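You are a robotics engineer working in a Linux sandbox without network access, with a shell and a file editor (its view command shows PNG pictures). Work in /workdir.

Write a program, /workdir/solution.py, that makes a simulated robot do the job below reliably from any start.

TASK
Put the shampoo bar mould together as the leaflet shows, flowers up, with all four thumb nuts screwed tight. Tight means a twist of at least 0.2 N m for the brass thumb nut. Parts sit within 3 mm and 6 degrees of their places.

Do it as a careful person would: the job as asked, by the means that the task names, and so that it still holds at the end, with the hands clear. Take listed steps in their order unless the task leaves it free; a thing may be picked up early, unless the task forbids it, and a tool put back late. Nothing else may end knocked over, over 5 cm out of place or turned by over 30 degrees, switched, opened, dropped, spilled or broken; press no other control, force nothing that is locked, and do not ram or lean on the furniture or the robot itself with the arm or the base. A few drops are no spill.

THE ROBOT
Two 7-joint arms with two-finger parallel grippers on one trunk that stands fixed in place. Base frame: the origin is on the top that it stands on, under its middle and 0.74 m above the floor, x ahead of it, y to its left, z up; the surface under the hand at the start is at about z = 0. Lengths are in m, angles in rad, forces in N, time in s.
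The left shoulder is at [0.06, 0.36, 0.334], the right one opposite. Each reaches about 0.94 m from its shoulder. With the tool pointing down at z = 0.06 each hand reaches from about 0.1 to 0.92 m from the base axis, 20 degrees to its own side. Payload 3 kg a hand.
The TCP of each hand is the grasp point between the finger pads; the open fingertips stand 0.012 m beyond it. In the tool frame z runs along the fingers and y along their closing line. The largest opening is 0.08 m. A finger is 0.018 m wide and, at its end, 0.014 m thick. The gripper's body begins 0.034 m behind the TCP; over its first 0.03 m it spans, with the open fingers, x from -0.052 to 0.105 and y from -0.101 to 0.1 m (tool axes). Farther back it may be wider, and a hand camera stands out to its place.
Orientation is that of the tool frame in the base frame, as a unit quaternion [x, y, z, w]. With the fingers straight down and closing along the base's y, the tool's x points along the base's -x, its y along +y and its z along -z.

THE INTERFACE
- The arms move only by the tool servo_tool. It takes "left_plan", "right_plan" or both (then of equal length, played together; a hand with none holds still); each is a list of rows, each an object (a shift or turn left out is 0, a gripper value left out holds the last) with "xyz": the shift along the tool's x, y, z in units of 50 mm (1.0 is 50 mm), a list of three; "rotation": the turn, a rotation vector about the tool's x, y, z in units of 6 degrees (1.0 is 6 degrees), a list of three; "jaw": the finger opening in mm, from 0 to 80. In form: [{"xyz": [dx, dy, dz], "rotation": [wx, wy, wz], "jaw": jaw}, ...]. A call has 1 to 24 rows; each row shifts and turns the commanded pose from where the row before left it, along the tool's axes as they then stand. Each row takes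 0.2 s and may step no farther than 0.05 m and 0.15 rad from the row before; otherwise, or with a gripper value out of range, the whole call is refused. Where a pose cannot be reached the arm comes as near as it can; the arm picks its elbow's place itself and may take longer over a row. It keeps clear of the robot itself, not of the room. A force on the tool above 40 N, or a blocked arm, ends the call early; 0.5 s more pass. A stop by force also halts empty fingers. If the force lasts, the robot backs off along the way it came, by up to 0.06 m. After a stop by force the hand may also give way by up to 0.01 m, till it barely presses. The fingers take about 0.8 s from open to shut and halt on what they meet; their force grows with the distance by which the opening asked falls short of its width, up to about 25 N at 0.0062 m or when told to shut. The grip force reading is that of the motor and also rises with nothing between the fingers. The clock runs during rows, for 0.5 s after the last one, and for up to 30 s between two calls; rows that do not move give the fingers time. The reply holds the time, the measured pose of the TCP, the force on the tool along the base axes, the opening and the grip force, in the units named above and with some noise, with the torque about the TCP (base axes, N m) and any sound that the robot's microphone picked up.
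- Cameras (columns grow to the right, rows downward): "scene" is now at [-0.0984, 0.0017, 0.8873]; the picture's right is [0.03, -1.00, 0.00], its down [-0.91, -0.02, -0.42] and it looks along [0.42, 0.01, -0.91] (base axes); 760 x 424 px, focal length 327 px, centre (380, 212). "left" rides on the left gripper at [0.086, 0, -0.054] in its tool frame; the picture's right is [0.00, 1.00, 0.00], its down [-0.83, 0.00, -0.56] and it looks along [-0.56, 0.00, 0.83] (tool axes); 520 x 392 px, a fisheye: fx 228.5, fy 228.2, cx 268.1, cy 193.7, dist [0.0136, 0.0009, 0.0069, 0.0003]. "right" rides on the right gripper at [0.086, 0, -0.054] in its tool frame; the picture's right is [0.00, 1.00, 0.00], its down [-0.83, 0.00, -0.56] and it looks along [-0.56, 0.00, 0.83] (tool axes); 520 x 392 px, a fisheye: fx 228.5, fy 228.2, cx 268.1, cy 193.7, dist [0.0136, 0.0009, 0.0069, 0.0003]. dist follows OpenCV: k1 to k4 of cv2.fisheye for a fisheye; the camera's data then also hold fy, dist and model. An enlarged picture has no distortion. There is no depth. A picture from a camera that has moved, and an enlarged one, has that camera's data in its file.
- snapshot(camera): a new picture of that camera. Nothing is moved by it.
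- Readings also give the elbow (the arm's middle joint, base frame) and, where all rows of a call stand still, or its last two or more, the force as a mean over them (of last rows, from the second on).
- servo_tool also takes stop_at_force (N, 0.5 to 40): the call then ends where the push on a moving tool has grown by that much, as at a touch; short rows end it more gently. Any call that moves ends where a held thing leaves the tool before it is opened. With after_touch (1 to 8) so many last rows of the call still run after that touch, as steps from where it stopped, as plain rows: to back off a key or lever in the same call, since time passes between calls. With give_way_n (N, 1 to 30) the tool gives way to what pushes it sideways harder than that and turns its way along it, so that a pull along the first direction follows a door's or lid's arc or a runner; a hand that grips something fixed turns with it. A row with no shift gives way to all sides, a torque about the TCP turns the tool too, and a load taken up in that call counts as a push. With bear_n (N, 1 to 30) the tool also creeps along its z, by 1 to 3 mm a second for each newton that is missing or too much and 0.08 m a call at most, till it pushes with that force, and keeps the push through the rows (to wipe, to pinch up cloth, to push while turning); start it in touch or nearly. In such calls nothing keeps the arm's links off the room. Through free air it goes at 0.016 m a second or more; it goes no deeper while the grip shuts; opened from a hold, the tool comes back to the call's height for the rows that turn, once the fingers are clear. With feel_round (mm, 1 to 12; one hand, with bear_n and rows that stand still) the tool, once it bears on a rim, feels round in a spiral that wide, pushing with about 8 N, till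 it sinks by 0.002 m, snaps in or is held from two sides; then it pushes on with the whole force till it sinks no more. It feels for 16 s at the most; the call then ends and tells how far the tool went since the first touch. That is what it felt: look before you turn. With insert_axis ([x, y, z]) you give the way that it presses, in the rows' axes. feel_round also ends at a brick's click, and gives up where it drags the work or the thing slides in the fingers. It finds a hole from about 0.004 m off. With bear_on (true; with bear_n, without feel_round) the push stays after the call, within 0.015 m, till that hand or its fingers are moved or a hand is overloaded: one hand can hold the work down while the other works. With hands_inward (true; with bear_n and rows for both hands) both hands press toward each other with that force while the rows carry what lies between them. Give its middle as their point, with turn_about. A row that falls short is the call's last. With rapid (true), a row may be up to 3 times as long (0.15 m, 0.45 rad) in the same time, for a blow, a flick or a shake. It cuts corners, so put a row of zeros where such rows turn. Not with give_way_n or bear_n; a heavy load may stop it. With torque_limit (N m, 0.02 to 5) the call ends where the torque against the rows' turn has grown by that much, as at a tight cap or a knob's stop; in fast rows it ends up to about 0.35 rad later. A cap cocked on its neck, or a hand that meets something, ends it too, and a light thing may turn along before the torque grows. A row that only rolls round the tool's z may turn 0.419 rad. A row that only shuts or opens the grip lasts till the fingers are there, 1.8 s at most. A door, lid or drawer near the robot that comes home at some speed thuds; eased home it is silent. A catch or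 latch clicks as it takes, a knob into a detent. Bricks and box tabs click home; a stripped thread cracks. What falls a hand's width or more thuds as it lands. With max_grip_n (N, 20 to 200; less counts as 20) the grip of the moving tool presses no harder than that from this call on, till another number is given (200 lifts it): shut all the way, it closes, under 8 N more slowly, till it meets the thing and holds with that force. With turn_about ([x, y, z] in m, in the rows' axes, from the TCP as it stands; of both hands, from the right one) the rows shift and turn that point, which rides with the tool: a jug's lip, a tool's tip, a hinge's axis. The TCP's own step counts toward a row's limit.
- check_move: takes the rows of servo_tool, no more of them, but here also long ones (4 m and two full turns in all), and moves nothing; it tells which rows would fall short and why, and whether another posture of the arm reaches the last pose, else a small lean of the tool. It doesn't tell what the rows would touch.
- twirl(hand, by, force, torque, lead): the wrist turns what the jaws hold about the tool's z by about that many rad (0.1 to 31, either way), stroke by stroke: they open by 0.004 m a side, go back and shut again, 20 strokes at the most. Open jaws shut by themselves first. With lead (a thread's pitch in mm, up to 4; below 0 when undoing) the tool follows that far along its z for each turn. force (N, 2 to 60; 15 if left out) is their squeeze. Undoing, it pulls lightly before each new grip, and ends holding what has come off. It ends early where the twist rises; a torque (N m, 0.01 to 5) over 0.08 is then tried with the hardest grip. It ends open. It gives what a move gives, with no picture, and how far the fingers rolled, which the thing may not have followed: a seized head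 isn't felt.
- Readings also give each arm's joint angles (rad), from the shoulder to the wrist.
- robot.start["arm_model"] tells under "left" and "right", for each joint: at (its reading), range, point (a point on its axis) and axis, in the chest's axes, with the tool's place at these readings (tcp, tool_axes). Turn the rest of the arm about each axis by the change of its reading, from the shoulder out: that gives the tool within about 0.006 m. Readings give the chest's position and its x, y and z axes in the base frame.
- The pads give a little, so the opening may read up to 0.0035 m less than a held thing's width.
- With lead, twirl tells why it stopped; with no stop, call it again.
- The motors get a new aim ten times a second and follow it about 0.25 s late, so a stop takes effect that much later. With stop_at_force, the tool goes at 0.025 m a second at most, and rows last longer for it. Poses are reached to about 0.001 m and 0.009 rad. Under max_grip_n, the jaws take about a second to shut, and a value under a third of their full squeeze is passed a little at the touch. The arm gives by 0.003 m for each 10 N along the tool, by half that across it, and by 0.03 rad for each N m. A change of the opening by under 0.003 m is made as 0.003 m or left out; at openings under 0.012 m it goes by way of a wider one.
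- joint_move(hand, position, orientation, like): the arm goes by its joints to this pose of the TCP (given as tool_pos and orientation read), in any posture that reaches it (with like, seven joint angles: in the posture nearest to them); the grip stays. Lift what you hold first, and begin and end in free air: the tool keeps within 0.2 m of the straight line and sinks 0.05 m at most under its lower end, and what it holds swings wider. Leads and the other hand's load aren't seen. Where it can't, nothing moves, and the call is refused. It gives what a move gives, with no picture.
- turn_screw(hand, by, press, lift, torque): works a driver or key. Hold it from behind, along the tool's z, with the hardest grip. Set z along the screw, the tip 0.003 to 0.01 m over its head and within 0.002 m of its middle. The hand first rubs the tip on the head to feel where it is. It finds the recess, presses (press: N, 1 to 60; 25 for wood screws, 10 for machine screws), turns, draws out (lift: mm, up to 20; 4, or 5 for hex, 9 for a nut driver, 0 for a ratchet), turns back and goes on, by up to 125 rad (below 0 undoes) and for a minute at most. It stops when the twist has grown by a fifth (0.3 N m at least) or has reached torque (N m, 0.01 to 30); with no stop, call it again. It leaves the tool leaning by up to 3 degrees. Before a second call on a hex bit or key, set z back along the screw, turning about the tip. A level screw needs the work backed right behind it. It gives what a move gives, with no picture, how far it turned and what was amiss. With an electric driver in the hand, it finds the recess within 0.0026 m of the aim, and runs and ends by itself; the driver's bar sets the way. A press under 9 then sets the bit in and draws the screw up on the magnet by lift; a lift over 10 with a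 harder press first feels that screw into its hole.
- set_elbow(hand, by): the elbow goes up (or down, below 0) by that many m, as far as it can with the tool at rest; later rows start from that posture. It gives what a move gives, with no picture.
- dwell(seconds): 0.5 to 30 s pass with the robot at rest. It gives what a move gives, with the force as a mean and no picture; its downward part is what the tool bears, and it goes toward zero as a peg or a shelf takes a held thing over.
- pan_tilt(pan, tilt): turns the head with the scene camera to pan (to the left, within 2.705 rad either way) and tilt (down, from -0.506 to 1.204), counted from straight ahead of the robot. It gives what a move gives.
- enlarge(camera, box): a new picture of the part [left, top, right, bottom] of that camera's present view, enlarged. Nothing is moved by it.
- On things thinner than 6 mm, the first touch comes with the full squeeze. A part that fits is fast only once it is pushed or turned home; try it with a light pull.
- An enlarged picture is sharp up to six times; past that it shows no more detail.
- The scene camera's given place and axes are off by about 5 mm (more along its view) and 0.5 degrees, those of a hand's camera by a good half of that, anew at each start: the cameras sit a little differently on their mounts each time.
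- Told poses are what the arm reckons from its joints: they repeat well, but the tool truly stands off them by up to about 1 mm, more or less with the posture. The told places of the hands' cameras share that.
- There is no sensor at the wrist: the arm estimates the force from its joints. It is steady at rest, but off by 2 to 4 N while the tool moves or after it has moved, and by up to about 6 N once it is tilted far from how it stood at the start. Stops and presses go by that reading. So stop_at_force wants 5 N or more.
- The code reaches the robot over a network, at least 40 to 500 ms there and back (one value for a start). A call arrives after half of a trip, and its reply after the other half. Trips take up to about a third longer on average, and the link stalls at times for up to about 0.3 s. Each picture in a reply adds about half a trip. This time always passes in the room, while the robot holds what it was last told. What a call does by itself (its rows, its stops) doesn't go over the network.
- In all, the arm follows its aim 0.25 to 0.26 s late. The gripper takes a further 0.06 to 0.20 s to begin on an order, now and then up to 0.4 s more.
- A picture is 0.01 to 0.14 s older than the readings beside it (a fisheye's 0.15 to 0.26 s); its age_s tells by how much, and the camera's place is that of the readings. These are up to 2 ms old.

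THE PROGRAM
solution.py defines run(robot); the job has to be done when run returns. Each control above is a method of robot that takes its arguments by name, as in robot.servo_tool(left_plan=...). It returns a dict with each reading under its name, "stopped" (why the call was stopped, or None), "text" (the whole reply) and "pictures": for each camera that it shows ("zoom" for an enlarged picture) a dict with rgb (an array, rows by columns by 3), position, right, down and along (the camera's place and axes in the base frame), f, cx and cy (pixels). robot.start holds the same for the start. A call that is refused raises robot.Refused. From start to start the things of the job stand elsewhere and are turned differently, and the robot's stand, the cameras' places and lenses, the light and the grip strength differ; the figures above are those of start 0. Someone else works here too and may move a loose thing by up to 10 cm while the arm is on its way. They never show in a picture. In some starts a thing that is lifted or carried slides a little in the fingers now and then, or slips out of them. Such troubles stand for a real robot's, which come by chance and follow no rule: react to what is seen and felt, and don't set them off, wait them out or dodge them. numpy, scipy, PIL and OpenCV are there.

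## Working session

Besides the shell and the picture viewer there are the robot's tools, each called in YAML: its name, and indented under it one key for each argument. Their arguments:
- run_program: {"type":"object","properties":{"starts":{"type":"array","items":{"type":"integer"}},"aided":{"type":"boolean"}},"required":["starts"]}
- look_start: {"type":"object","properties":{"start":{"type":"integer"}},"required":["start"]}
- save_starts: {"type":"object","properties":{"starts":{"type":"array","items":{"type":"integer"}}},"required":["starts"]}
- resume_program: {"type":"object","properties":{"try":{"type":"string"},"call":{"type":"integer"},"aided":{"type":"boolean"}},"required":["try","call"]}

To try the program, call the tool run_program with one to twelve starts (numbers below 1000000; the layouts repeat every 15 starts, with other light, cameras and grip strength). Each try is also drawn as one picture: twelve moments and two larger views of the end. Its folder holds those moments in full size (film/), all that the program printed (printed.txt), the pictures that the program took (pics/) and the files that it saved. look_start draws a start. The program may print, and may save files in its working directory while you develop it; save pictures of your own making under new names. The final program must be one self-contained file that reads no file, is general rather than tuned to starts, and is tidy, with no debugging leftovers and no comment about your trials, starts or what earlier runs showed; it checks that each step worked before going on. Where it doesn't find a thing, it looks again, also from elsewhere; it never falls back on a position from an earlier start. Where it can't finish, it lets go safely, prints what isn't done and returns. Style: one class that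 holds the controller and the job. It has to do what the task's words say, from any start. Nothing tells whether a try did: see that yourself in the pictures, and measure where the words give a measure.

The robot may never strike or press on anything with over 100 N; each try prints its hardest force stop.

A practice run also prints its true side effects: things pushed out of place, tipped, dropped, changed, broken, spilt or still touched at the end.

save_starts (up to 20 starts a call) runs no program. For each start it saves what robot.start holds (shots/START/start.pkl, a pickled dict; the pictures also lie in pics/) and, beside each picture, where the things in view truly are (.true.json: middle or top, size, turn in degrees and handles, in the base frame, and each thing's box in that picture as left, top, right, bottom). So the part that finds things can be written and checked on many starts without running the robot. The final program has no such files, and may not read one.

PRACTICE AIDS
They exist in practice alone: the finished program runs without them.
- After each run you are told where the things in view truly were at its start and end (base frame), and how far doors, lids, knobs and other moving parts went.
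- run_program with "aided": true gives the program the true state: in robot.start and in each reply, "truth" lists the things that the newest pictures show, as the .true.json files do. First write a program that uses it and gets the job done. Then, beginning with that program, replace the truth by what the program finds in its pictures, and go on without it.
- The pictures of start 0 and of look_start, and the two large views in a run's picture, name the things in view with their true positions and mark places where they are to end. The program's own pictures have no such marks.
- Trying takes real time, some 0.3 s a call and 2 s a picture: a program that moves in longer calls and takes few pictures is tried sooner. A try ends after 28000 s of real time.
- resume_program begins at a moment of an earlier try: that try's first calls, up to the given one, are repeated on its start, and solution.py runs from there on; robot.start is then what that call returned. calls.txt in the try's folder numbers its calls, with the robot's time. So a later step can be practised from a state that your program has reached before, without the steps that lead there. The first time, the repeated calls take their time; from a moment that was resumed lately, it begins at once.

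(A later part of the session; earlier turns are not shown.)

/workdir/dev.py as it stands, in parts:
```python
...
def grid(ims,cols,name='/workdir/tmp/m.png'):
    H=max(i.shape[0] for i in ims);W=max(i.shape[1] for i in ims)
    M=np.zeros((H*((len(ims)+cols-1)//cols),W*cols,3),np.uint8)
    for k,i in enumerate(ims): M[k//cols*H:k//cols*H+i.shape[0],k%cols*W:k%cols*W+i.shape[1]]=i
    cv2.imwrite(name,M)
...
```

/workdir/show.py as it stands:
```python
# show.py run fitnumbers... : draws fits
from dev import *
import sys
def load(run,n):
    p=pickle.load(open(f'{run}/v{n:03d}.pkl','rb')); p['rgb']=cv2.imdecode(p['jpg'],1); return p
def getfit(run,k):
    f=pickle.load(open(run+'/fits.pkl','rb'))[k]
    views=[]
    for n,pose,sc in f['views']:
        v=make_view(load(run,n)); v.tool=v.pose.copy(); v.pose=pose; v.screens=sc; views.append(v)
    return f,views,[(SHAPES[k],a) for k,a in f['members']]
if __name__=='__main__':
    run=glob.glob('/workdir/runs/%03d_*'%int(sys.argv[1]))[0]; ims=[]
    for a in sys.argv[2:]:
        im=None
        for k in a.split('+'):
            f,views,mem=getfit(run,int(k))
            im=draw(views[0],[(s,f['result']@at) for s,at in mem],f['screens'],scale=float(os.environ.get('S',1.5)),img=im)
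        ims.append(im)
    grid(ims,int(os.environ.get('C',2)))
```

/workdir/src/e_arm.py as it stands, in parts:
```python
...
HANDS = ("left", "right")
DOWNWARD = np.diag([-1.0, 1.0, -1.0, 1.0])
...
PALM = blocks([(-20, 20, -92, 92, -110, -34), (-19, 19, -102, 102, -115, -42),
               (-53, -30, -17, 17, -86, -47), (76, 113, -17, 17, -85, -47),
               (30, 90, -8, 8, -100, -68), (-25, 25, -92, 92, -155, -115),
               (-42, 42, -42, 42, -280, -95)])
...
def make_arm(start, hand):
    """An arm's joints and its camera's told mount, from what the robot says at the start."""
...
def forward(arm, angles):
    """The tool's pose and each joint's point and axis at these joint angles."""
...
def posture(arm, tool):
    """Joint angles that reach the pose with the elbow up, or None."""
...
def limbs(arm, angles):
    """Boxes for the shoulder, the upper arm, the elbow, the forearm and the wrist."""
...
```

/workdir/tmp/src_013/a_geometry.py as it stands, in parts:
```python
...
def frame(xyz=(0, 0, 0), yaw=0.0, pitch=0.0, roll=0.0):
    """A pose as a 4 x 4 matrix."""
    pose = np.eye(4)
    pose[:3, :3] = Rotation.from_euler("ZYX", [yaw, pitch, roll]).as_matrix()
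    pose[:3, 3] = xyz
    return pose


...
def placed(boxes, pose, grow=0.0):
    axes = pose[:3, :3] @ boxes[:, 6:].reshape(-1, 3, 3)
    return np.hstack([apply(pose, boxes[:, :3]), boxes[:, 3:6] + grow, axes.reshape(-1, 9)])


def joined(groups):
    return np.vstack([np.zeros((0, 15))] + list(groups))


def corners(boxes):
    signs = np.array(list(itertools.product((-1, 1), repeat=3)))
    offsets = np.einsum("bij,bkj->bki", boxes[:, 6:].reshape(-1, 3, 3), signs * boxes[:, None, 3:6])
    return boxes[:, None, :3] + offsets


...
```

View /workdir/start0/pics/000_scene.png

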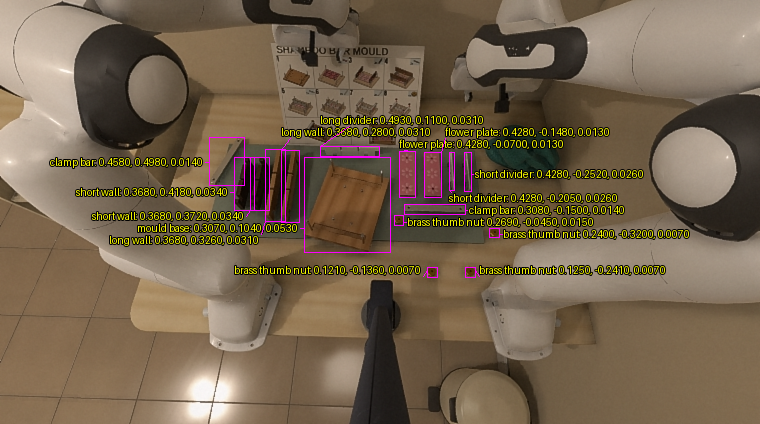

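```bash
cd /workdir && cat dev.py | head -60; cat > tmp/r1.py <<'E'
from dev import *
st=pickle.load(open('shots/0/start.pkl','rb'))
def six(T): return np.r_[T[:3,3]*1000,np.degrees(Rotation.from_matrix((T@DOWNWARD)[:3,:3]).as_euler('ZYX'))]
for h in HANDS:
    arm=make_arm(st,h)
    print(h,arm.low,arm.high, arm.points[1])
    for q in ([0.9,0,-1.0,1.25,0,1.89,0],[0.9,0.25,-1.0,1.25,0,1.75,0],[0.9,-0.25,-1.0,1.25,0,1.89,0],[0.7,0.25,-0.9,1.25,0,1.75,0]):
        p,pts,ax=forward(arm,np.array(q)); print(q,six(p),pts[3]*1000,pts[5]*1000)
E
PYTHONPATH=. python tmp/r1.py; grep -h "unlike" runs/018_*/log.txt | cut -c1-220 | head -40
```

```text
import glob,pickle,json,os,time
import numpy as np
np.set_printoptions(precision=2,suppress=True,linewidth=200)
src=''.join(open(f).read() for f in sorted(glob.glob('/workdir/src/[a-x]_*.py')))
exec(compile(src,'main','exec'))
def draw(view,members,screens=(),scale=1,g=1.4,img=None):
    im=(255*(np.clip(view.rgb,0,255)/255.)**(1/g)).astype(np.uint8)[...,::-1] if img is None else img
    im=cv2.resize(im,None,fx=scale,fy=scale,interpolation=cv2.INTER_CUBIC) if img is None else im
    e=visible_edges(view,members,joined(screens)); off,sure=nearest_edges(view,e,2.5)
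    for p,o,s in zip(e.pixels,off,sure):
        c=(0,255,0) if (abs(o)<1.2 and s>0.4) else (255,0,255)
        cv2.circle(im,tuple(((p+.5)*scale-.5).round().astype(int).tolist()),0 if scale<2 else 1,c,-1)
    return im
def grid(ims,cols,name='/workdir/tmp/m.png'):
    H=max(i.shape[0] for i in ims);W=max(i.shape[1] for i in ims)
    M=np.zeros((H*((len(ims)+cols-1)//cols),W*cols,3),np.uint8)
    for k,i in enumerate(ims): M[k//cols*H:k//cols*H+i.shape[0],k%cols*W:k%cols*W+i.shape[1]]=i
    cv2.imwrite(name,M)
def six(T): return np.r_[T[:3,3]*1000,np.degrees(Rotation.from_matrix(T[:3,:3]).as_euler('ZYX'))]
  2 4.2s joint l [566.5 411.5 642.4   5.7  -0.2   0.2] w 80.0 F [ 1.5 -1.9  1.6] T [0.11, 0.03, 0.07] {'unlike': [-0.9, -0.0, 0.9, 0.0, -0.0, -0.0, -0.0]} 
  3 7.3s joint r [ 566.6 -410.3  642.2   -5.5    0.     0.2] w 80.0 F [-2.  -0.8 -1.1] T [0.09, -0.3, 0.07] {'unlike': [-0.2, 0.0, 0.2, 0.0, 0.0, 0.0, -0.0]} 
  15 26.2s joint l [566.  410.9 642.1   5.5  -0.1  -0.2] w 80.0 F [ 0.7 -1.4  0.4] T [0.04, 0.04, -0.02] {'unlike': [-0.19, -0.0, 0.19, 0.0, 0.0, -0.0, -0.0]} 
  22 41.5s joint r [ 567.8 -409.5  641.3   -5.6   -0.    -0.1] w 80.0 F [ 0.5 -1.8 -0.7] T [0.1, -0.02, -0.02] {'unlike': [-0.54, 0.0, 0.54, -0.0, 0.0, 0.0, -0.0]} 
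  38 69.6s joint r [301.1  78.  210.4 166.2   0.2   0.1] w 47.5 F [ 0.8 -1.6 -0.1] T [0.14, -0.11, 0.05] {'unlike': [-0.23, 0.0, 0.23, -0.0, -0.02, 0.0, 0.02]} 
  49 86.5s joint r [ 566.7 -411.7  642.2   -5.7   -0.2    0. ] w 62.5 F [-0.7 -1.1 -0.4] T [0.08, -0.03, -0.02] {'unlike': [-0.75, -0.0, 0.74, 0.0, 0.0, -0.0, -0.0]} 
  71 122.8s joint l [566.4 411.4 642.4   5.7  -0.2  -0. ] w 52.5 F [ 0.5 -1.4  1.5] T [0.03, -0.02, 0.03] {'unlike': [-0.18, -0.0, 0.19, 0.0, -0.0, -0.0, 0.0]} 
  72 125.0s joint r [ 659.9 -145.5  536.9   55.1    2.4   -3.4] w 62.5 F [-3.4 -0.8  1.2] T [0.1, -0.31, 0.13] {'unlike': [-0.69, -0.7, -0.15, 0.33, -0.02, 0.37, 1.34]} STOP stopped (right hand): the force on the tool pa
  73 127.4s joint r [ 566.6 -411.   642.2   -6.    -0.1   -0.1] w 62.5 F [-0.7  0.1  1. ] T [0.04, -0.03, -0.03] {'unlike': [-0.16, 0.0, 0.16, 0.0, -0.0, -0.0, 0.0]} 
  2 3.8s joint l [566.3 410.7 642.9   5.7  -0.1   0.1] w 79.9 F [ 1.1 -0.3 -0.5] T [0.03, 0.11, -0.13] {'unlike': [-0.17, -0.0, 0.17, 0.0, -0.0, 0.0, 0.0]} 
  3 6.7s joint r [ 567.2 -410.8  642.8   -5.7   -0.3    0. ] w 79.9 F [ 1.4 -0.2 -1.1] T [0.08, 0.01, -0.09] {'unlike': [-0.16, -0.0, 0.17, 0.0, -0.0, -0.0, 0.0]} 
  15 22.8s joint l [566.1 411.2 642.7   5.5  -0.2  -0.1] w 79.9 F [ 0.7 -0.8  0.4] T [0.15, 0.08, -0.1] {'unlike': [-0.25, -0.0, 0.25, 0.0, 0.0, -0.0, -0.0]} 
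  22 36.4s joint r [ 567.7 -409.6  642.9   -5.8   -0.2   -0.3] w 79.9 F [ 0.6 -0.5 -0.8] T [0.1, -0.1, -0.14] {'unlike': [-0.42, 0.0, 0.42, -0.0, -0.0, 0.0, 0.0]} 
  36 53.8s joint r [ 567.1 -410.6  642.8   -6.    -0.3    0.1] w 79.9 F [ 0.5  1.2 -0.4] T [-0.16, 0.06, 0.06] {'unlike': [-0.2, -0.0, 0.2, 0.0, 0.0, -0.0, 0.0]} 
  70 96.8s joint l [566.7 411.8 643.    5.7  -0.3  -0.4] w 52.6 F [-0.1  0.1  0.2] T [0.09, 0.07, 0.03] {'unlike': [-0.14, -0.0, 0.13, 0.0, 0.0, -0.0, -0.0]} 
  84 113.8s joint r [ 567.3 -411.   643.4   -5.8   -0.2   -0.1] w 79.9 F [ 0.2  0.2 -0.8] T [0.13, -0.2, -0.11] {'unlike': [-0.2, 0.0, 0.19, -0.0, 0.0, 0.0, 0.0]} 
  2 4.2s joint l [565.8 411.5 643.1   5.6  -0.3  -0.2] w 80.0 F [-0.5 -0.4  0.6] T [-0.02, -0.27, -0.19] {'unlike': [-0.37, -0.0, 0.37, 0.0, 0.0, -0.0, -0.0]} 
  3 7.2s joint r [ 567.  -410.9  642.6   -5.5   -0.2    0.1] w 80.0 F [0.2 1.4 1.1] T [-0.06, -0.07, -0.1] {'unlike': [-0.36, 0.0, 0.36, 0.0, 0.0, -0.0, -0.0]} 
  15 26.1s joint l [566.  411.6 643.    6.   -0.3  -0.1] w 80.0 F [-1.5 -0.3  1.5] T [-0.05, -0.33, -0.09] {'unlike': [-0.18, -0.01, 0.19, 0.0, -0.0, -0.0, 0.01]} 
  16 30.2s joint r [ 282.3  110.   209.7 -165.1   -0.1    0.1] w 80.0 F [-0.1  0.  -0.1] T [0.05, -0.07, -0.02] {'unlike': [-0.12, 0.0, 0.12, -0.0, -0.01, 0.0, 0.01]} 
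  22 41.6s joint r [ 567.6 -409.6  642.    -5.6    0.     0. ] w 80.0 F [-1.4  0.4  0.5] T [-0.05, -0.2, -0.07] {'unlike': [-0.54, 0.0, 0.54, -0.0, 0.0, 0.0, -0.0]} 
  38 70.3s joint r [255.4  96.  209.7  90.2  -0.1  -0.1] w 47.7 F [ 1.5  0.9 -0.5] T [-0.04, 0.13, 0.01] {'unlike': [-0.32, 0.0, 0.32, 0.0, -0.01, -0.0, 0.01]} 
  49 87.3s joint r [ 566.8 -410.1  642.    -5.7   -0.1    0.1] w 57.7 F [0.3 1.  0.3] T [-0.09, 0.11, -0.01] {'unlike': [-0.77, -0.0, 0.78, 0.0, 0.0, -0.0, 0.0]} 
  50 89.5s joint l [620.2 244.9 543.6 -42.5   1.    2.8] w 80.0 F [-2.1  0.3  0.9] T [-0.22, -0.36, -0.14] {'unlike': [-0.2, -0.21, -0.63, -0.58, -0.01, 0.8, 1.58]} STOP stopped (left hand): the force on the tool passed 
  51 92.0s joint l [566.6 410.6 642.1   5.8  -0.1   0.2] w 80.0 F [-1.3 -1.1  0.5] T [0.08, -0.29, -0.05] {'unlike': [-0.26, -0.0, 0.26, 0.0, -0.0, -0.0, 0.0]} 
  2 4.4s joint l [566.3 410.4 642.9   5.6  -0.2  -0. ] w 80.1 F [-0.3 -0.3 -0.2] T [0.17, -0.19, -0.15] {'unlike': [-0.17, -0.0, 0.17, 0.0, -0.0, -0.0, 0.0]} 
  3 7.5s joint r [ 566.3 -411.3  642.8   -5.8   -0.1    0. ] w 80.1 F [ 0.  -0.8 -1.1] T [0.17, -0.09, -0.07] {'unlike': [-0.22, -0.0, 0.22, 0.0, -0.0, 0.0, 0.0]} 
  15 27.9s joint l [566.2 410.5 643.1   5.6  -0.3  -0. ] w 80.1 F [ 0.5  0.2 -0.4] T [-0.01, -0.17, 0.01] {'unlike': [-0.21, -0.0, 0.21, 0.0, -0.0, -0.0, 0.0]} 
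  20 39.8s joint r [325.1  95.3 209.7   9.6   0.1   0. ] w 80.1 F [ 0.3 -0.8 -1.8] T [0.07, -0.09, -0.02] {'unlike': [0.12, 0.0, -0.12, -0.0, 0.02, 0.0, -0.01]} 
  22 44.1s joint r [ 567.7 -410.1  642.1   -5.5   -0.    -0.1] w 80.1 F [ 0.3  1.2 -0.3] T [-0.1, 0.03, -0.07] {'unlike': [-0.43, 0.0, 0.43, -0.01, 0.0, 0.0, -0.0]} 
  28 55.3s joint r [441.8 -71.1 209.9  -0.1  -0.2  -0.1] w 80.1 F [ 0.9  0.8 -1.4] T [-0.05, -0.01, -0.12] {'unlike': [0.13, -0.0, -0.13, -0.0, -0.01, 0.0, 0.0]} 
  38 71.0s joint r [330.5  65.7 210.3 -17.   -0.2   0. ] w 47.3 F [-0.3 -0.5 -0.4] T [0.1, -0.14, -0.04] {'unlike': [-0.19, -0.0, 0.19, 0.0, -0.02, 0.0, 0.01]} 
  72 118.1s joint r [ 566.9 -411.   642.8   -5.6    0.1   -0.2] w 12.1 F [ 0.  -0.1 -0.4] T [0.0, -0.06, -0.06] {'unlike': [-0.78, 0.0, 0.78, -0.01, -0.0, 0.01, -0.0]} 
  2 3.8s joint l [566.  411.8 643.    5.8  -0.2  -0. ] w 80.0 F [-1.3  1.2  1.5] T [0.09, -0.13, -0.21] {'unlike': [-0.2, -0.0, 0.2, 0.0, -0.0, -0.0, 0.0]} 
  3 6.1s joint r [ 566.8 -411.   642.3   -5.6    0.     0.1] w 80.0 F [ 2.1  2.7 -0.9] T [-0.35, 0.27, -0.02] {'unlike': [-0.92, 0.0, 0.92, -0.0, 0.0, 0.0, -0.0]} 
  15 21.9s joint l [566.6 411.8 642.3   5.8  -0.1  -0.1] w 80.0 F [0.  2.  0.6] T [-0.2, -0.14, 0.02] {'unlike': [-0.22, -0.0, 0.22, 0.0, 0.0, -0.0, 0.0]} 
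  16 25.8s joint r [ 290.   123.2  209.4 -165.4    0.1    0. ] w 80.0 F [ 1.3 -0.2  0.9] T [0.11, 0.3, 0.13] {'unlike': [-0.1, 0.0, 0.1, 0.0, -0.02, -0.0, 0.02]} 
  22 35.5s joint r [ 566.6 -409.4  643.    -5.5   -0.    -0.2] w 80.0 F [0.3 0.2 1.5] T [-0.06, -0.02, -0.1] {'unlike': [-0.49, 0.0, 0.49, -0.0, -0.0, 0.0, -0.0]} 
  49 74.3s joint r [ 566.8 -410.8  642.7   -5.8    0.     0. ] w 62.4 F [ 1.  -0.9  2. ] T [0.17, 0.1, -0.1] {'unlike': [-0.5, 0.0, 0.49, -0.01, 0.0, 0.0, 0.0]} 
  60 90.0s joint l [387.6  -4.2 242.3 -90.3   0.1   0.4] w 0.4 F [ 0.1 -0.3 -1. ] T [0.05, 0.07, -0.14] {'unlike': [0.03, 0.48, 0.08, -0.56, -0.01, 0.07, 1.92]} STOP stopped (left hand): the held thing left the tool; theTraceback (most recent call last):
  File "/workdir/tmp/r1.py", line 1, in <module>
    from dev import *
  File "/workdir/dev.py", line 5, in <module>
    exec(compile(src,'main','exec'))
    ~~~~^^^^^^^^^^^^^^^^^^^^^^^^^^^^
  File "main", line 10, in <module>
    for p,o,s in zip(e.pixels,off,sure):
    ^^^^^^
ModuleNotFoundError: No module named 'cv2'
```

```bash
cd /workdir && echo $PYTHONPATH; PYTHONPATH=$PYTHONPATH:. python tmp/r1.py
```

```text
left [-2.76 -1.63 -1.06  0.12 -1.26 -0.48 -3.5 ] [2.76 1.63 1.06 3.02 1.26 3.02 1.93] [0.06 0.36 0.33]
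[0.9, 0, -1.0, 1.25, 0, 1.89, 0] [566.77 410.89 642.82   5.73  -0.09  -0.  ] [142.15 368.32 650.2 ] [478.88 402.06 849.59]
[0.9, 0.25, -1.0, 1.25, 0, 1.75, 0] [638.68 358.16 575.31   4.85  -0.25  12.01] [189.89 308.16 629.35] [553.75 307.72 777.3 ]
[0.9, -0.25, -1.0, 1.25, 0, 1.89, 0] [513.99 477.4  701.31   6.57  -7.77 -12.13] [ 92.69 430.64 651.4 ] [395.22 507.48 889.84]
[0.7, 0.25, -0.9, 1.25, 0, 1.75, 0] [639.78 421.99 564.5   10.75   0.89  11.17] [199.5  327.13 627.69] [563.91 366.76 768.83]
right [-2.76 -1.63 -1.06  0.12 -1.26 -0.48 -3.5 ] [2.76 1.63 1.06 3.02 1.26 3.02 1.93] [ 0.06 -0.36  0.33]
[0.9, 0, -1.0, 1.25, 0, 1.89, 0] [ 566.8  -410.64  642.79   -5.73   -0.09    0.01] [ 142.23 -368.16  650.27] [ 478.91 -401.82  849.65]
[0.9, 0.25, -1.0, 1.25, 0, 1.75, 0] [ 638.71 -357.91  575.27   -4.84   -0.26  -12.01] [ 189.97 -307.98  629.42] [ 553.78 -307.46  777.35]
[0.9, -0.25, -1.0, 1.25, 0, 1.89, 0] [ 514.04 -477.15  701.27   -6.56   -7.77   12.14] [  92.77 -430.5   651.47] [ 395.26 -507.27  889.9 ]
[0.7, 0.25, -0.9, 1.25, 0, 1.75, 0] [ 639.81 -421.74  564.47  -10.75    0.88  -11.17] [ 199.57 -326.96  627.76] [ 563.93 -366.5   768.89]
```

```bash
cd /workdir && cat > tmp/r1.py <<'E'
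from dev import *
st=pickle.load(open('shots/0/start.pkl','rb'))
def six(T): return np.r_[T[:3,3]*1000,np.degrees(Rotation.from_matrix((T@DOWNWARD)[:3,:3]).as_euler('ZYX'))]
arm=make_arm(st,'left')
rng=np.random.default_rng(0)
T=[]
while len(T)<150:
    p=posture(arm,frame([rng.uniform(0.1,0.5),rng.uniform(-0.3,0.45),0.21],rng.uniform(-np.pi,np.pi))@DOWNWARD)
    if p is not None: T.append(p)
for q in ([0.9,0,-1.0,1.25,0,1.89,0],[0.9,0.2,-1.05,1.25,0,1.5,0],[0.9,0.2,-1.05,1.05,0,1.7,0],[0.9,0.2,-1.05,1.5,0,1.2,0],[0.9,-0.2,-0.8,1.5,0,1.75,0],[0.9,-0.2,-0.7,1.7,0,1.55,0],[0.9,-0.25,-0.7,1.8,0,1.5,0],[0.8,-0.25,-0.65,1.9,0,1.4,0]):
    q=np.array(q)
    p,pts,ax=forward(arm,q)
    xs=[max(corners(placed(PALM,forward(arm,a)[0]))[...,0].max() for a in np.linspace(q,t,10)) for t in T]
    c=corners(joined([placed(PALM,p),limbs(arm,q)]))
    print(q,six(p),pts[3]*1000,pts[5]*1000,'xmax',np.percentile(xs,[50,90,100]),'ymax %.3f ymin %.3f'%(c[...,1].max(),c[...,1].min()))
E
PYTHONPATH=$PYTHONPATH:. python tmp/r1.py; python - <<'E'
import pickle,glob,json
import numpy as np
for d in sorted(glob.glob('/workdir/shots/*'),key=lambda s:int(s.split('/')[-1])):
    th=json.load(open(d+'/pics/000_scene.true.json'))['things']
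    print(d.split('/')[-1],[np.round(t['centre'][:2],3).tolist() for t in th if t['name']=='long divider'],end='; ')
E
```

```text
[ 0.9   0.   -1.    1.25  0.    1.89  0.  ] [566.77 410.89 642.82   5.73  -0.09  -0.  ] [142.15 368.32 650.2 ] [478.88 402.06 849.59] xmax [0.67 0.71 0.74] ymax 0.514 ymin 0.252
[ 0.9   0.2  -1.05  1.25  0.    1.5   0.  ] [675.36 395.75 627.34   5.14 -16.42  10.35] [180.15 323.87 635.74] [537.31 346.   797.7 ] xmax [0.73 0.77 0.8 ] ymax 0.488 ymin 0.204
[ 0.9   0.2  -1.05  1.05  0.    1.7   0.  ] [637.62 378.61 693.92   5.14 -16.42  10.35] [180.15 323.87 635.74] [499.57 328.87 864.28] xmax [0.72 0.76 0.78] ymax 0.475 ymin 0.206
[ 0.9   0.2  -1.05  1.5   0.    1.2   0.  ] [710.95 415.78 542.66   4.6  -19.24  10.52] [180.15 323.87 635.74] [564.34 366.1  705.74] xmax [0.75 0.77 0.81] ymax 0.508 ymin 0.203
[ 0.9  -0.2  -0.8   1.5   0.    1.75  0.  ] [551.78 346.09 612.89  -6.04  -1.81  -8.2 ] [102.42 401.93 655.31] [460.98 385.37 814.81] xmax [0.64 0.68 0.71] ymax 0.520 ymin 0.249
[ 0.9  -0.2  -0.7   1.7   0.    1.55  0.  ] [566.83 280.13 546.57 -11.69  -2.58  -7.36] [101.12 393.87 656.43] [477.07 325.77 747.61] xmax [0.63 0.67 0.7 ] ymax 0.516 ymin 0.183
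[ 0.9  -0.25 -0.7   1.8   0.    1.5   0.  ] [557.2  282.35 522.45 -12.03  -1.95  -9.18] [ 91.11 406.48 655.98] [471.26 334.4  723.61] xmax [0.62 0.66 0.7 ] ymax 0.529 ymin 0.187
[ 0.8  -0.25 -0.65  1.9   0.    1.4   0.  ] [563.   299.87 488.06  -9.1   -2.38  -8.62] [ 85.76 405.31 656.62] [472.67 345.73 688.8 ] xmax [0.62 0.66 0.71] ymax 0.527 ymin 0.204
0 [[0.493, 0.11]]; 1 [[0.493, 0.11]]; 2 [[0.443, 0.11]]; 3 [[0.493, 0.11]]; 4 [[0.493, 0.11]]; 5 [[0.493, 0.06]]; 6 [[0.493, 0.11]]; 7 [[0.493, 0.11]]; 8 [[0.493, 0.01]]; 9 [[0.493, 0.11]]; 10 [[0.493, 0.01]]; 11 [[0.503, 0.106]]; 12 [[0.493, 0.11]]; 13 [[0.493, 0.11]]; 14 [[0.493, 0.11]]; 15 [[0.493, 0.11]]; 18 [[0.493, 0.11]]; 29 [[0.493, 0.11]]; 1004 [[0.493, 0.11]]; 
```

```bash
cd /workdir && grep -n "thumb nut\|SURVEY\|joint" runs/018_start121/log.txt | cut -c1-210 | head -70
```

```text
1:  2 3.8s joint l [566.3 410.7 642.9   5.7  -0.1   0.1] w 79.9 F [ 1.1 -0.3 -0.5] T [0.03, 0.11, -0.13] {'unlike': [-0.17, -0.0, 0.17, 0.0, -0.0, 0.0, 0.0]} 
2:  3 6.7s joint r [ 567.2 -410.8  642.8   -5.7   -0.3    0. ] w 79.9 F [ 1.4 -0.2 -1.1] T [0.08, 0.01, -0.09] {'unlike': [-0.16, -0.0, 0.17, 0.0, -0.0, -0.0, 0.0]} 
10:  9 12.7s joint l [ 282.8  103.1  210.5 -179.2    0.2    0. ] w 79.9 F [ 0.9 -0.1  1.3] T [0.11, 0.21, -0.12]  
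11:  11 15.8s joint l [283.3 103.5 210.  -89.   -0.1   0.2] w 79.9 F [-0.6  0.   1.7] T [0.09, -0.03, -0.09]  
12:  13 18.9s joint l [283.1 103.6 209.7   0.9  -0.2   0.1] w 79.9 F [-1.5  0.4  0.5] T [0.08, -0.11, -0.05]  
15:  15 22.8s joint l [566.1 411.2 642.7   5.5  -0.2  -0.1] w 79.9 F [ 0.7 -0.8  0.4] T [0.15, 0.08, -0.1] {'unlike': [-0.25, -0.0, 0.25, 0.0, 0.0, -0.0, -0.0]} 
16:  16 26.6s joint r [ 282.8  113.   209.7 -165.1    0.1   -0.2] w 79.9 F [ 1.5  0.5 -1. ] T [0.12, 0.04, -0.05]  
17:  18 29.7s joint r [283.2 112.7 209.4 104.8  -0.2   0.1] w 79.9 F [ 0.8  1.2 -0.2] T [-0.02, 0.01, 0.0]  
18:  20 32.8s joint r [283.5 112.7 209.9  14.8  -0.    0.1] w 79.9 F [ 0.6  0.4 -1.2] T [-0.07, -0.06, 0.03]  
21:  22 36.4s joint r [ 567.7 -409.6  642.9   -5.8   -0.2   -0.3] w 79.9 F [ 0.6 -0.5 -0.8] T [0.1, -0.1, -0.14] {'unlike': [-0.42, 0.0, 0.42, -0.0, -0.0, 0.0, 0.0]} 
31:    fit#18 v11,12,13,14 find_parts thumb nut [ 165.1 -176.7    0.    -0.    -0.    -0. ] d [ 3.1 -2.7  0.  -0.  -0.  -0. ] sup 0.90 sure 0.88 n 37 truth-est [-1.1  0.7 -0. ] yaw 29.0 tilt 0
32:    fit#19 v11,12,13,14 find_parts thumb nut [ 232.1 -155.6    8.2    0.    -0.    -0. ] d [ 0.1  0.4  0.  -0.  -0.   0. ] sup 0.78 sure 0.70 n 35 truth-est [-1.1  0.6 -0.2] yaw -76.0 tilt 0
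33:    fit#20 v11,12,13,14 find_parts thumb nut [ 275.6 -324.5    0.     0.    -0.1   -0. ] d [ 3.6 -4.5  0.  -0.  -0.1  0. ] sup 0.78 sure 0.67 n 74 truth-est [-2.6  0.5 -0. ] yaw 1.0 tilt 0
34:    fit#21 v11,12,13,14 find_parts thumb nut [ 97.8 -19.5  -0.    0.   -0.    0. ] d [-2.2  0.5 -0.   0.  -0.   0. ] sup 0.52 sure 0.43 n 37 truth-est [-0.8  0.5  0. ] yaw -63.0 tilt 0
35:    fit#22 v11,12,13,14 find_parts thumb nut [ 97.8 -19.6   0.    0.   -0.    0. ] d [-0. -0.  0.  0. -0. -0.] sup 0.52 sure 0.40 n 37 truth-est [-0.8  0.6 -0. ] yaw -63.0 tilt 0
36:    fit#23 v11,12,13,14 find_parts thumb nut [329.3 326.6   8.2   0.    0.    0. ] d [ 1.3 -1.4  0.   0.   0.   0. ] sup 0.20 sure 0.09 n 17 truth-est [-232.3 -345.6   -8.2] yaw -63.0 tilt 0
37:    fit#24 v11,12,13,14 find_parts thumb nut [302.1 326.6   8.2  -0.   -0.    0. ] d [-1.9 -3.4 -0.   0.  -0.  -0. ] sup 0.25 sure 0.11 n 16 truth-est [-205.1 -345.6   -8.2] yaw -63.0 tilt 0
38:    fit#25 v11,12,13,14 find_parts thumb nut [425.3 327.4   8.2   0.    0.    0. ] d [ 1.3 -0.6  0.   0.   0.   0. ] sup 0.25 sure 0.05 n 7 truth-est [-328.3 -346.4   -8.2] yaw -63.0 tilt 0
39:    fit#26 v11,12,13,14 find_parts thumb nut [372.2 326.9   8.2   0.   -0.    0. ] d [-1.8 -1.1 -0.   0.  -0.   0. ] sup 0.17 sure 0.04 n 8 truth-est [-275.2 -345.9   -8.2] yaw -63.0 tilt 0
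40:    fit#27 v11,12,13,14 find_parts thumb nut [343.4 327.    8.2  -0.    0.    0. ] d [ 1.4 -3.  -0.   0.   0.  -0. ] sup 0.25 sure 0.10 n 13 truth-est [-246.4 -346.    -8.2] yaw -63.0 tilt 0
41:    fit#28 v11,12,13,14 find_parts thumb nut [386.8 327.3   8.2   0.   -0.    0. ] d [-1.2 -0.7 -0.   0.  -0.   0. ] sup 0.20 sure 0.05 n 8 truth-est [-289.8 -346.3   -8.2] yaw -63.0 tilt 0
42:    fit#29 v11,12,13,14 find_parts thumb nut [405.7 327.1   8.2  -0.   -0.    0. ] d [-4.3 -0.9 -0.   0.  -0.  -0. ] sup 0.26 sure 0.06 n 7 truth-est [-308.7 -346.1   -8.2] yaw -63.0 tilt 0
43:    fit#30 v11,12,13,14 find_parts thumb nut [356.3 330.6   8.2  -0.    0.   -0. ] d [ 0.3  0.6  0.  -0.   0.  -0. ] sup 0.06 sure 0.01 n 4 truth-est [-259.3 -349.6   -8.2] yaw -63.0 tilt 0
53:  28 44.3s joint r [330.5  -0.1 300.6 104.1   0.2   0. ] w 79.9 F [ 0.5 -1.  -0.5] T [0.12, 0.04, -0.1]  
54:  29 46.6s joint r [ 420.3 -370.4  364.5   99.9   -0.2   -0.1] w 79.9 F [ 0.2  1.  -0.2] T [0.0, -0.05, -0.06]  
56:    fit#40 v15,16,17,18 find_parts thumb nut [104. -32.   0.   0.   0.   0.] d [0. 0. 0. 0. 0. 0.] sup 0.00 sure 0.00 n 0 truth-est [-7. 13.  0.] yaw -63.0 tilt 0
57:    fit#41 v15,16,17,18 find_parts thumb nut [264.6 258.4   8.1   0.    0.    0. ] d [-1.4 -7.6 -0.1  0.   0.   0. ] sup 0.19 sure 0.16 n 22 truth-est [-167.6 -277.4   -8.1] yaw -63.0 tilt 0
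58:    fit#42 v15,16,17,18 find_parts thumb nut [285.5 -16.3   8.2  -0.    0.   -0. ] d [ 5.5 -4.3 -0.  -0.   0.  -0. ] sup 0.23 sure 0.15 n 57 truth-est [ -54.5 -138.7   -0.2] yaw -76.0 tilt 0
59:  35 50.9s joint r [329.8   0.5 300.3 103.6  -0.    0.2] w 79.9 F [0.7 0.  0. ] T [0.06, -0.06, -0.03]  
60:  36 53.8s joint r [ 567.1 -410.6  642.8   -6.    -0.3    0.1] w 79.9 F [ 0.5  1.2 -0.4] T [-0.16, 0.06, 0.06] {'unlike': [-0.2, -0.0, 0.2, 0.0, 0.0, -0.0, 0.0]} 
61:  37 57.0s joint l [419.8 369.8 363.6 -99.8   0.2  -0. ] w 79.9 F [ 1.6 -0.4  2.1] T [0.13, 0.16, 0.0]  
63:    fit#43 v19,20,21,22 find_parts thumb nut [111.2  -5.8   0.    0.   -0.    0. ] d [-0.8  0.2  0.   0.  -0.   0. ] sup 0.91 sure 0.18 n 5 truth-est [-14.2 -13.2  -0. ] yaw -63.0 tilt 0
64:    fit#44 v19,20,21,22 find_parts thumb nut [98. -6.  0.  0.  0.  0.] d [0. 0. 0. 0. 0. 0.] sup 0.00 sure 0.00 n 0 truth-est [ -1. -13.   0.] yaw -63.0 tilt 0
65:SURVEY missing ['thumb nut']
72:      thumb nut [ 165.1 -176.7    0.    -0.    -0.    -0. ] truth-est [-1.1  0.7 -0. ] yaw 29.0 tilt 0
73:      thumb nut [ 232.1 -155.6    8.2    0.    -0.    -0. ] truth-est [-1.1  0.6 -0.2] yaw -76.0 tilt 0
74:      thumb nut [ 275.6 -324.5    0.     0.    -0.1   -0. ] truth-est [-2.6  0.5 -0. ] yaw 1.0 tilt 0
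82:  43 62.7s joint l [ 428.2  -69.9  209.7 -179.8    0.5   -0.2] w 79.9 F [0.3 1.6 0.9] T [-0.13, 0.07, -0.02]  
95:  53 76.3s joint l [257.1 109.4 209.7 -83.4  -0.2   0.2] w 47.5 F [ 0.7  0.1 -0.3] T [0.13, 0.12, -0.08]  
116:  64 89.5s joint l [ 427.4 -145.7  209.8   -0.1    0.2   -0.5] w 61.4 F [-1.2  1.6  1.5] T [-0.12, -0.02, -0.13]  
126:  70 96.8s joint l [566.7 411.8 643.    5.7  -0.3  -0.4] w 52.6 F [-0.1  0.1  0.2] T [0.09, 0.07, 0.03] {'unlike': [-0.14, -0.0, 0.13, 0.0, 0.0, -0.0, -0.0]} 
133:    fit#72 v31,32,33,34 find_parts thumb nut [ 165.  -176.9    0.    -0.    -0.    -0. ] d [ 3.  -2.9  0.  -0.  -0.  -0. ] sup 0.85 sure 0.81 n 37 truth-est [-1.   0.9 -0. ] yaw 29.0 tilt 0
134:    fit#73 v31,32,33,34 find_parts thumb nut [ 232.2 -155.7    8.2    0.    -0.    -0. ] d [ 0.2  0.3  0.  -0.  -0.   0. ] sup 0.78 sure 0.74 n 35 truth-est [-1.2  0.7 -0.2] yaw -76.0 tilt 0
135:    fit#74 v31,32,33,34 find_parts thumb nut [ 275.6 -324.6    0.    -0.    -0.1   -0. ] d [ 3.6 -4.6  0.  -0.  -0.1 -0. ] sup 0.74 sure 0.62 n 74 truth-est [-2.6  0.6 -0. ] yaw 1.0 tilt 0
136:    fit#75 v31,32,33,34 find_parts thumb nut [ 98.1 -19.5  -0.   -0.    0.    0. ] d [-1.9  0.5 -0.   0.   0.  -0. ] sup 0.49 sure 0.46 n 37 truth-est [-1.1  0.5  0. ] yaw -63.0 tilt 0
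137:    fit#76 v31,32,33,34 find_parts thumb nut [ 98.  -19.5  -0.   -0.    0.    0. ] d [-0. -0.  0.  0.  0. -0.] sup 0.49 sure 0.43 n 37 truth-est [-1.   0.5  0. ] yaw -63.0 tilt 0
138:    fit#77 v31,32,33,34 find_parts thumb nut [302.  326.5   8.2  -0.   -0.    0. ] d [-2.  -1.5 -0.   0.  -0.  -0. ] sup 0.29 sure 0.14 n 17 truth-est [-205.  -345.5   -8.2] yaw -63.0 tilt 0
139:    fit#78 v31,32,33,34 find_parts thumb nut [333.5 326.6   8.2   0.    0.    0. ] d [ 1.5 -3.4 -0.   0.   0.   0. ] sup 0.18 sure 0.09 n 17 truth-est [-236.5 -345.6   -8.2] yaw -63.0 tilt 0
140:    fit#79 v31,32,33,34 find_parts thumb nut [317.6 325.7   8.2  -0.   -0.   -0. ] d [-0.4  1.7  0.  -0.  -0.  -0. ] sup 0.16 sure 0.08 n 17 truth-est [-220.6 -344.7   -8.2] yaw -63.0 tilt 0
141:    fit#80 v31,32,33,34 find_parts thumb nut [405.6 327.2   8.2   0.   -0.    0. ] d [-0.4 -2.8 -0.   0.  -0.   0. ] sup 0.27 sure 0.05 n 7 truth-est [-308.6 -346.2   -8.2] yaw -63.0 tilt 0
142:    fit#81 v31,32,33,34 find_parts thumb nut [372.9 327.    8.2  -0.   -0.    0. ] d [-1.1 -1.  -0.   0.  -0.  -0. ] sup 0.17 sure 0.03 n 8 truth-est [-275.9 -346.    -8.2] yaw -63.0 tilt 0
143:    fit#82 v31,32,33,34 find_parts thumb nut [389.7 327.2   8.2  -0.   -0.    0. ] d [-0.3 -0.8 -0.   0.  -0.  -0. ] sup 0.24 sure 0.05 n 8 truth-est [-292.7 -346.2   -8.2] yaw -63.0 tilt 0
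144:    fit#83 v31,32,33,34 find_parts thumb nut [422.6 331.8   8.2   0.   -0.   -0. ] d [-1.4  1.8 -0.  -0.  -0.   0. ] sup 0.50 sure 0.05 n 3 truth-est [-325.6 -350.8   -8.2] yaw -63.0 tilt 0
145:    fit#84 v31,32,33,34 find_parts thumb nut [420.9 331.8   8.2   0.   -0.   -0. ] d [-1.7  0.   0.  -0.  -0.   0. ] sup 0.52 sure 0.03 n 3 truth-est [-323.9 -350.8   -8.2] yaw -63.0 tilt 0
146:    fit#85 v31,32,33,34 find_parts thumb nut [357.9 326.8   8.2   0.   -0.    0. ] d [-2.1 -1.2 -0.   0.  -0.   0. ] sup 0.19 sure 0.04 n 9 truth-est [-260.9 -345.8   -8.2] yaw -63.0 tilt 0
156:  76 104.2s joint r [330.2  -0.4 300.2 104.   -0.    0.2] w 79.9 F [ 0.7 -0.5  0. ] T [0.22, 0.1, 0.0]  
157:  77 106.5s joint r [ 420.2 -370.2  364.7  100.2    0.     0. ] w 79.9 F [0.1 1.5 0.9] T [-0.08, -0.07, -0.05]  
159:    fit#95 v35,36,37,38 find_parts thumb nut [106.6 -36.8  -0.   -0.    0.    0. ] d [ 2.6 -0.8 -0.   0.   0.  -0. ] sup 0.98 sure 0.16 n 4 truth-est [-9.6 17.8  0. ] yaw -63.0 tilt 0
160:    fit#96 v35,36,37,38 find_parts thumb nut [267.  251.2   8.   -0.    0.    0. ] d [  1.  -14.8  -0.2   0.    0.   -0. ] sup 0.34 sure 0.28 n 22 truth-est [-170.  -270.2   -8. ] yaw -63.0 tilt 0
161:    fit#97 v35,36,37,38 find_parts thumb nut [271.  259.7   8.   -0.    0.    0. ] d [  5.  -20.3  -0.2   0.    0.   -0. ] sup 0.40 sure 0.33 n 22 truth-est [-174.  -278.7   -8. ] yaw -63.0 tilt 0
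162:    fit#98 v35,36,37,38 find_parts thumb nut [273.7 -18.    8.2  -0.   -0.   -0. ] d [ 1.7 -6.  -0.  -0.  -0.  -0. ] sup 0.32 sure 0.22 n 57 truth-est [ -42.7 -137.    -0.2] yaw -76.0 tilt 0
163:    fit#99 v35,36,37,38 find_parts thumb nut [104. -22.   0.   0.   0.   0.] d [0. 0. 0. 0. 0. 0.] sup 0.00 sure 0.00 n 0 truth-est [-7.  3.  0.] yaw -63.0 tilt 0
164:    fit#100 v35,36,37,38 find_parts thumb nut [281.1   1.6   8.2   0.    0.    0. ] d [ 1.1 -0.4 -0.   0.   0.   0. ] sup 0.07 sure 0.03 n 11 truth-est [ -50.1 -156.6   -0.2] yaw -76.0 tilt 0
165:  83 111.0s joint r [329.7   0.9 300.1 103.6   0.2   0.3] w 79.9 F [ 1.3  0.9 -0.1] T [-0.07, 0.02, -0.15]  
166:  84 113.8s joint r [ 567.3 -411.   643.4   -5.8   -0.2   -0.1] w 79.9 F [ 0.2  0.2 -0.8] T [0.13, -0.2, -0.11] {'unlike': [-0.2, 0.0, 0.19, -0.0, 0.0, 0.0, 0.0]} 
167:  85 117.0s joint l [ 419.2  370.3  363.6 -100.2    0.1    0.1] w 52.6 F [1.1 0.  2.6] T [0.07, 0.18, 0.03]  
169:    fit#101 v39,40,41,42 find_parts thumb nut [111.   -5.1  -0.   -0.   -0.    0. ] d [-1.   0.9 -0.   0.  -0.  -0. ] sup 0.91 sure 0.15 n 4 truth-est [-14.  -13.9   0. ] yaw -63.0 tilt 0
170:SURVEY missing ['thumb nut']
176:      thumb nut [ 165.  -176.9    0.    -0.    -0.    -0. ] truth-est [-1.   0.9 -0. ] yaw 29.0 tilt 0
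177:      thumb nut [ 232.2 -155.7    8.2    0.    -0.    -0. ] truth-est [-1.2  0.7 -0.2] yaw -76.0 tilt 0
```

```bash
cd /workdir && cat > tmp/sv.py <<'E'
# sv.py rundir view numbers : raw views
from show import *
run=glob.glob('/workdir/runs/'+sys.argv[1]+'*')[0]
ims=[]
for n in sys.argv[2:]:
    p=load(run,int(n)); im=(255*(p['rgb']/255.)**(1/1.4)).astype(np.uint8)[...,::-1].copy()
    s=float(os.environ.get('S',1)); im=cv2.resize(im,None,fx=s,fy=s,interpolation=cv2.INTER_AREA if s<1 else cv2.INTER_CUBIC)
    cv2.putText(im,n,(5,20),0,0.7,(0,255,255),2); ims.append(im)
grid(ims,int(os.environ.get('C',3)))
E
export PYTHONPATH=$PYTHONPATH:.; S=0.7 C=3 python tmp/sv.py 018_start121 11 12 15 16 19 20; cp tmp/m.png tmp/m1.png
```

```text
(no output)
```

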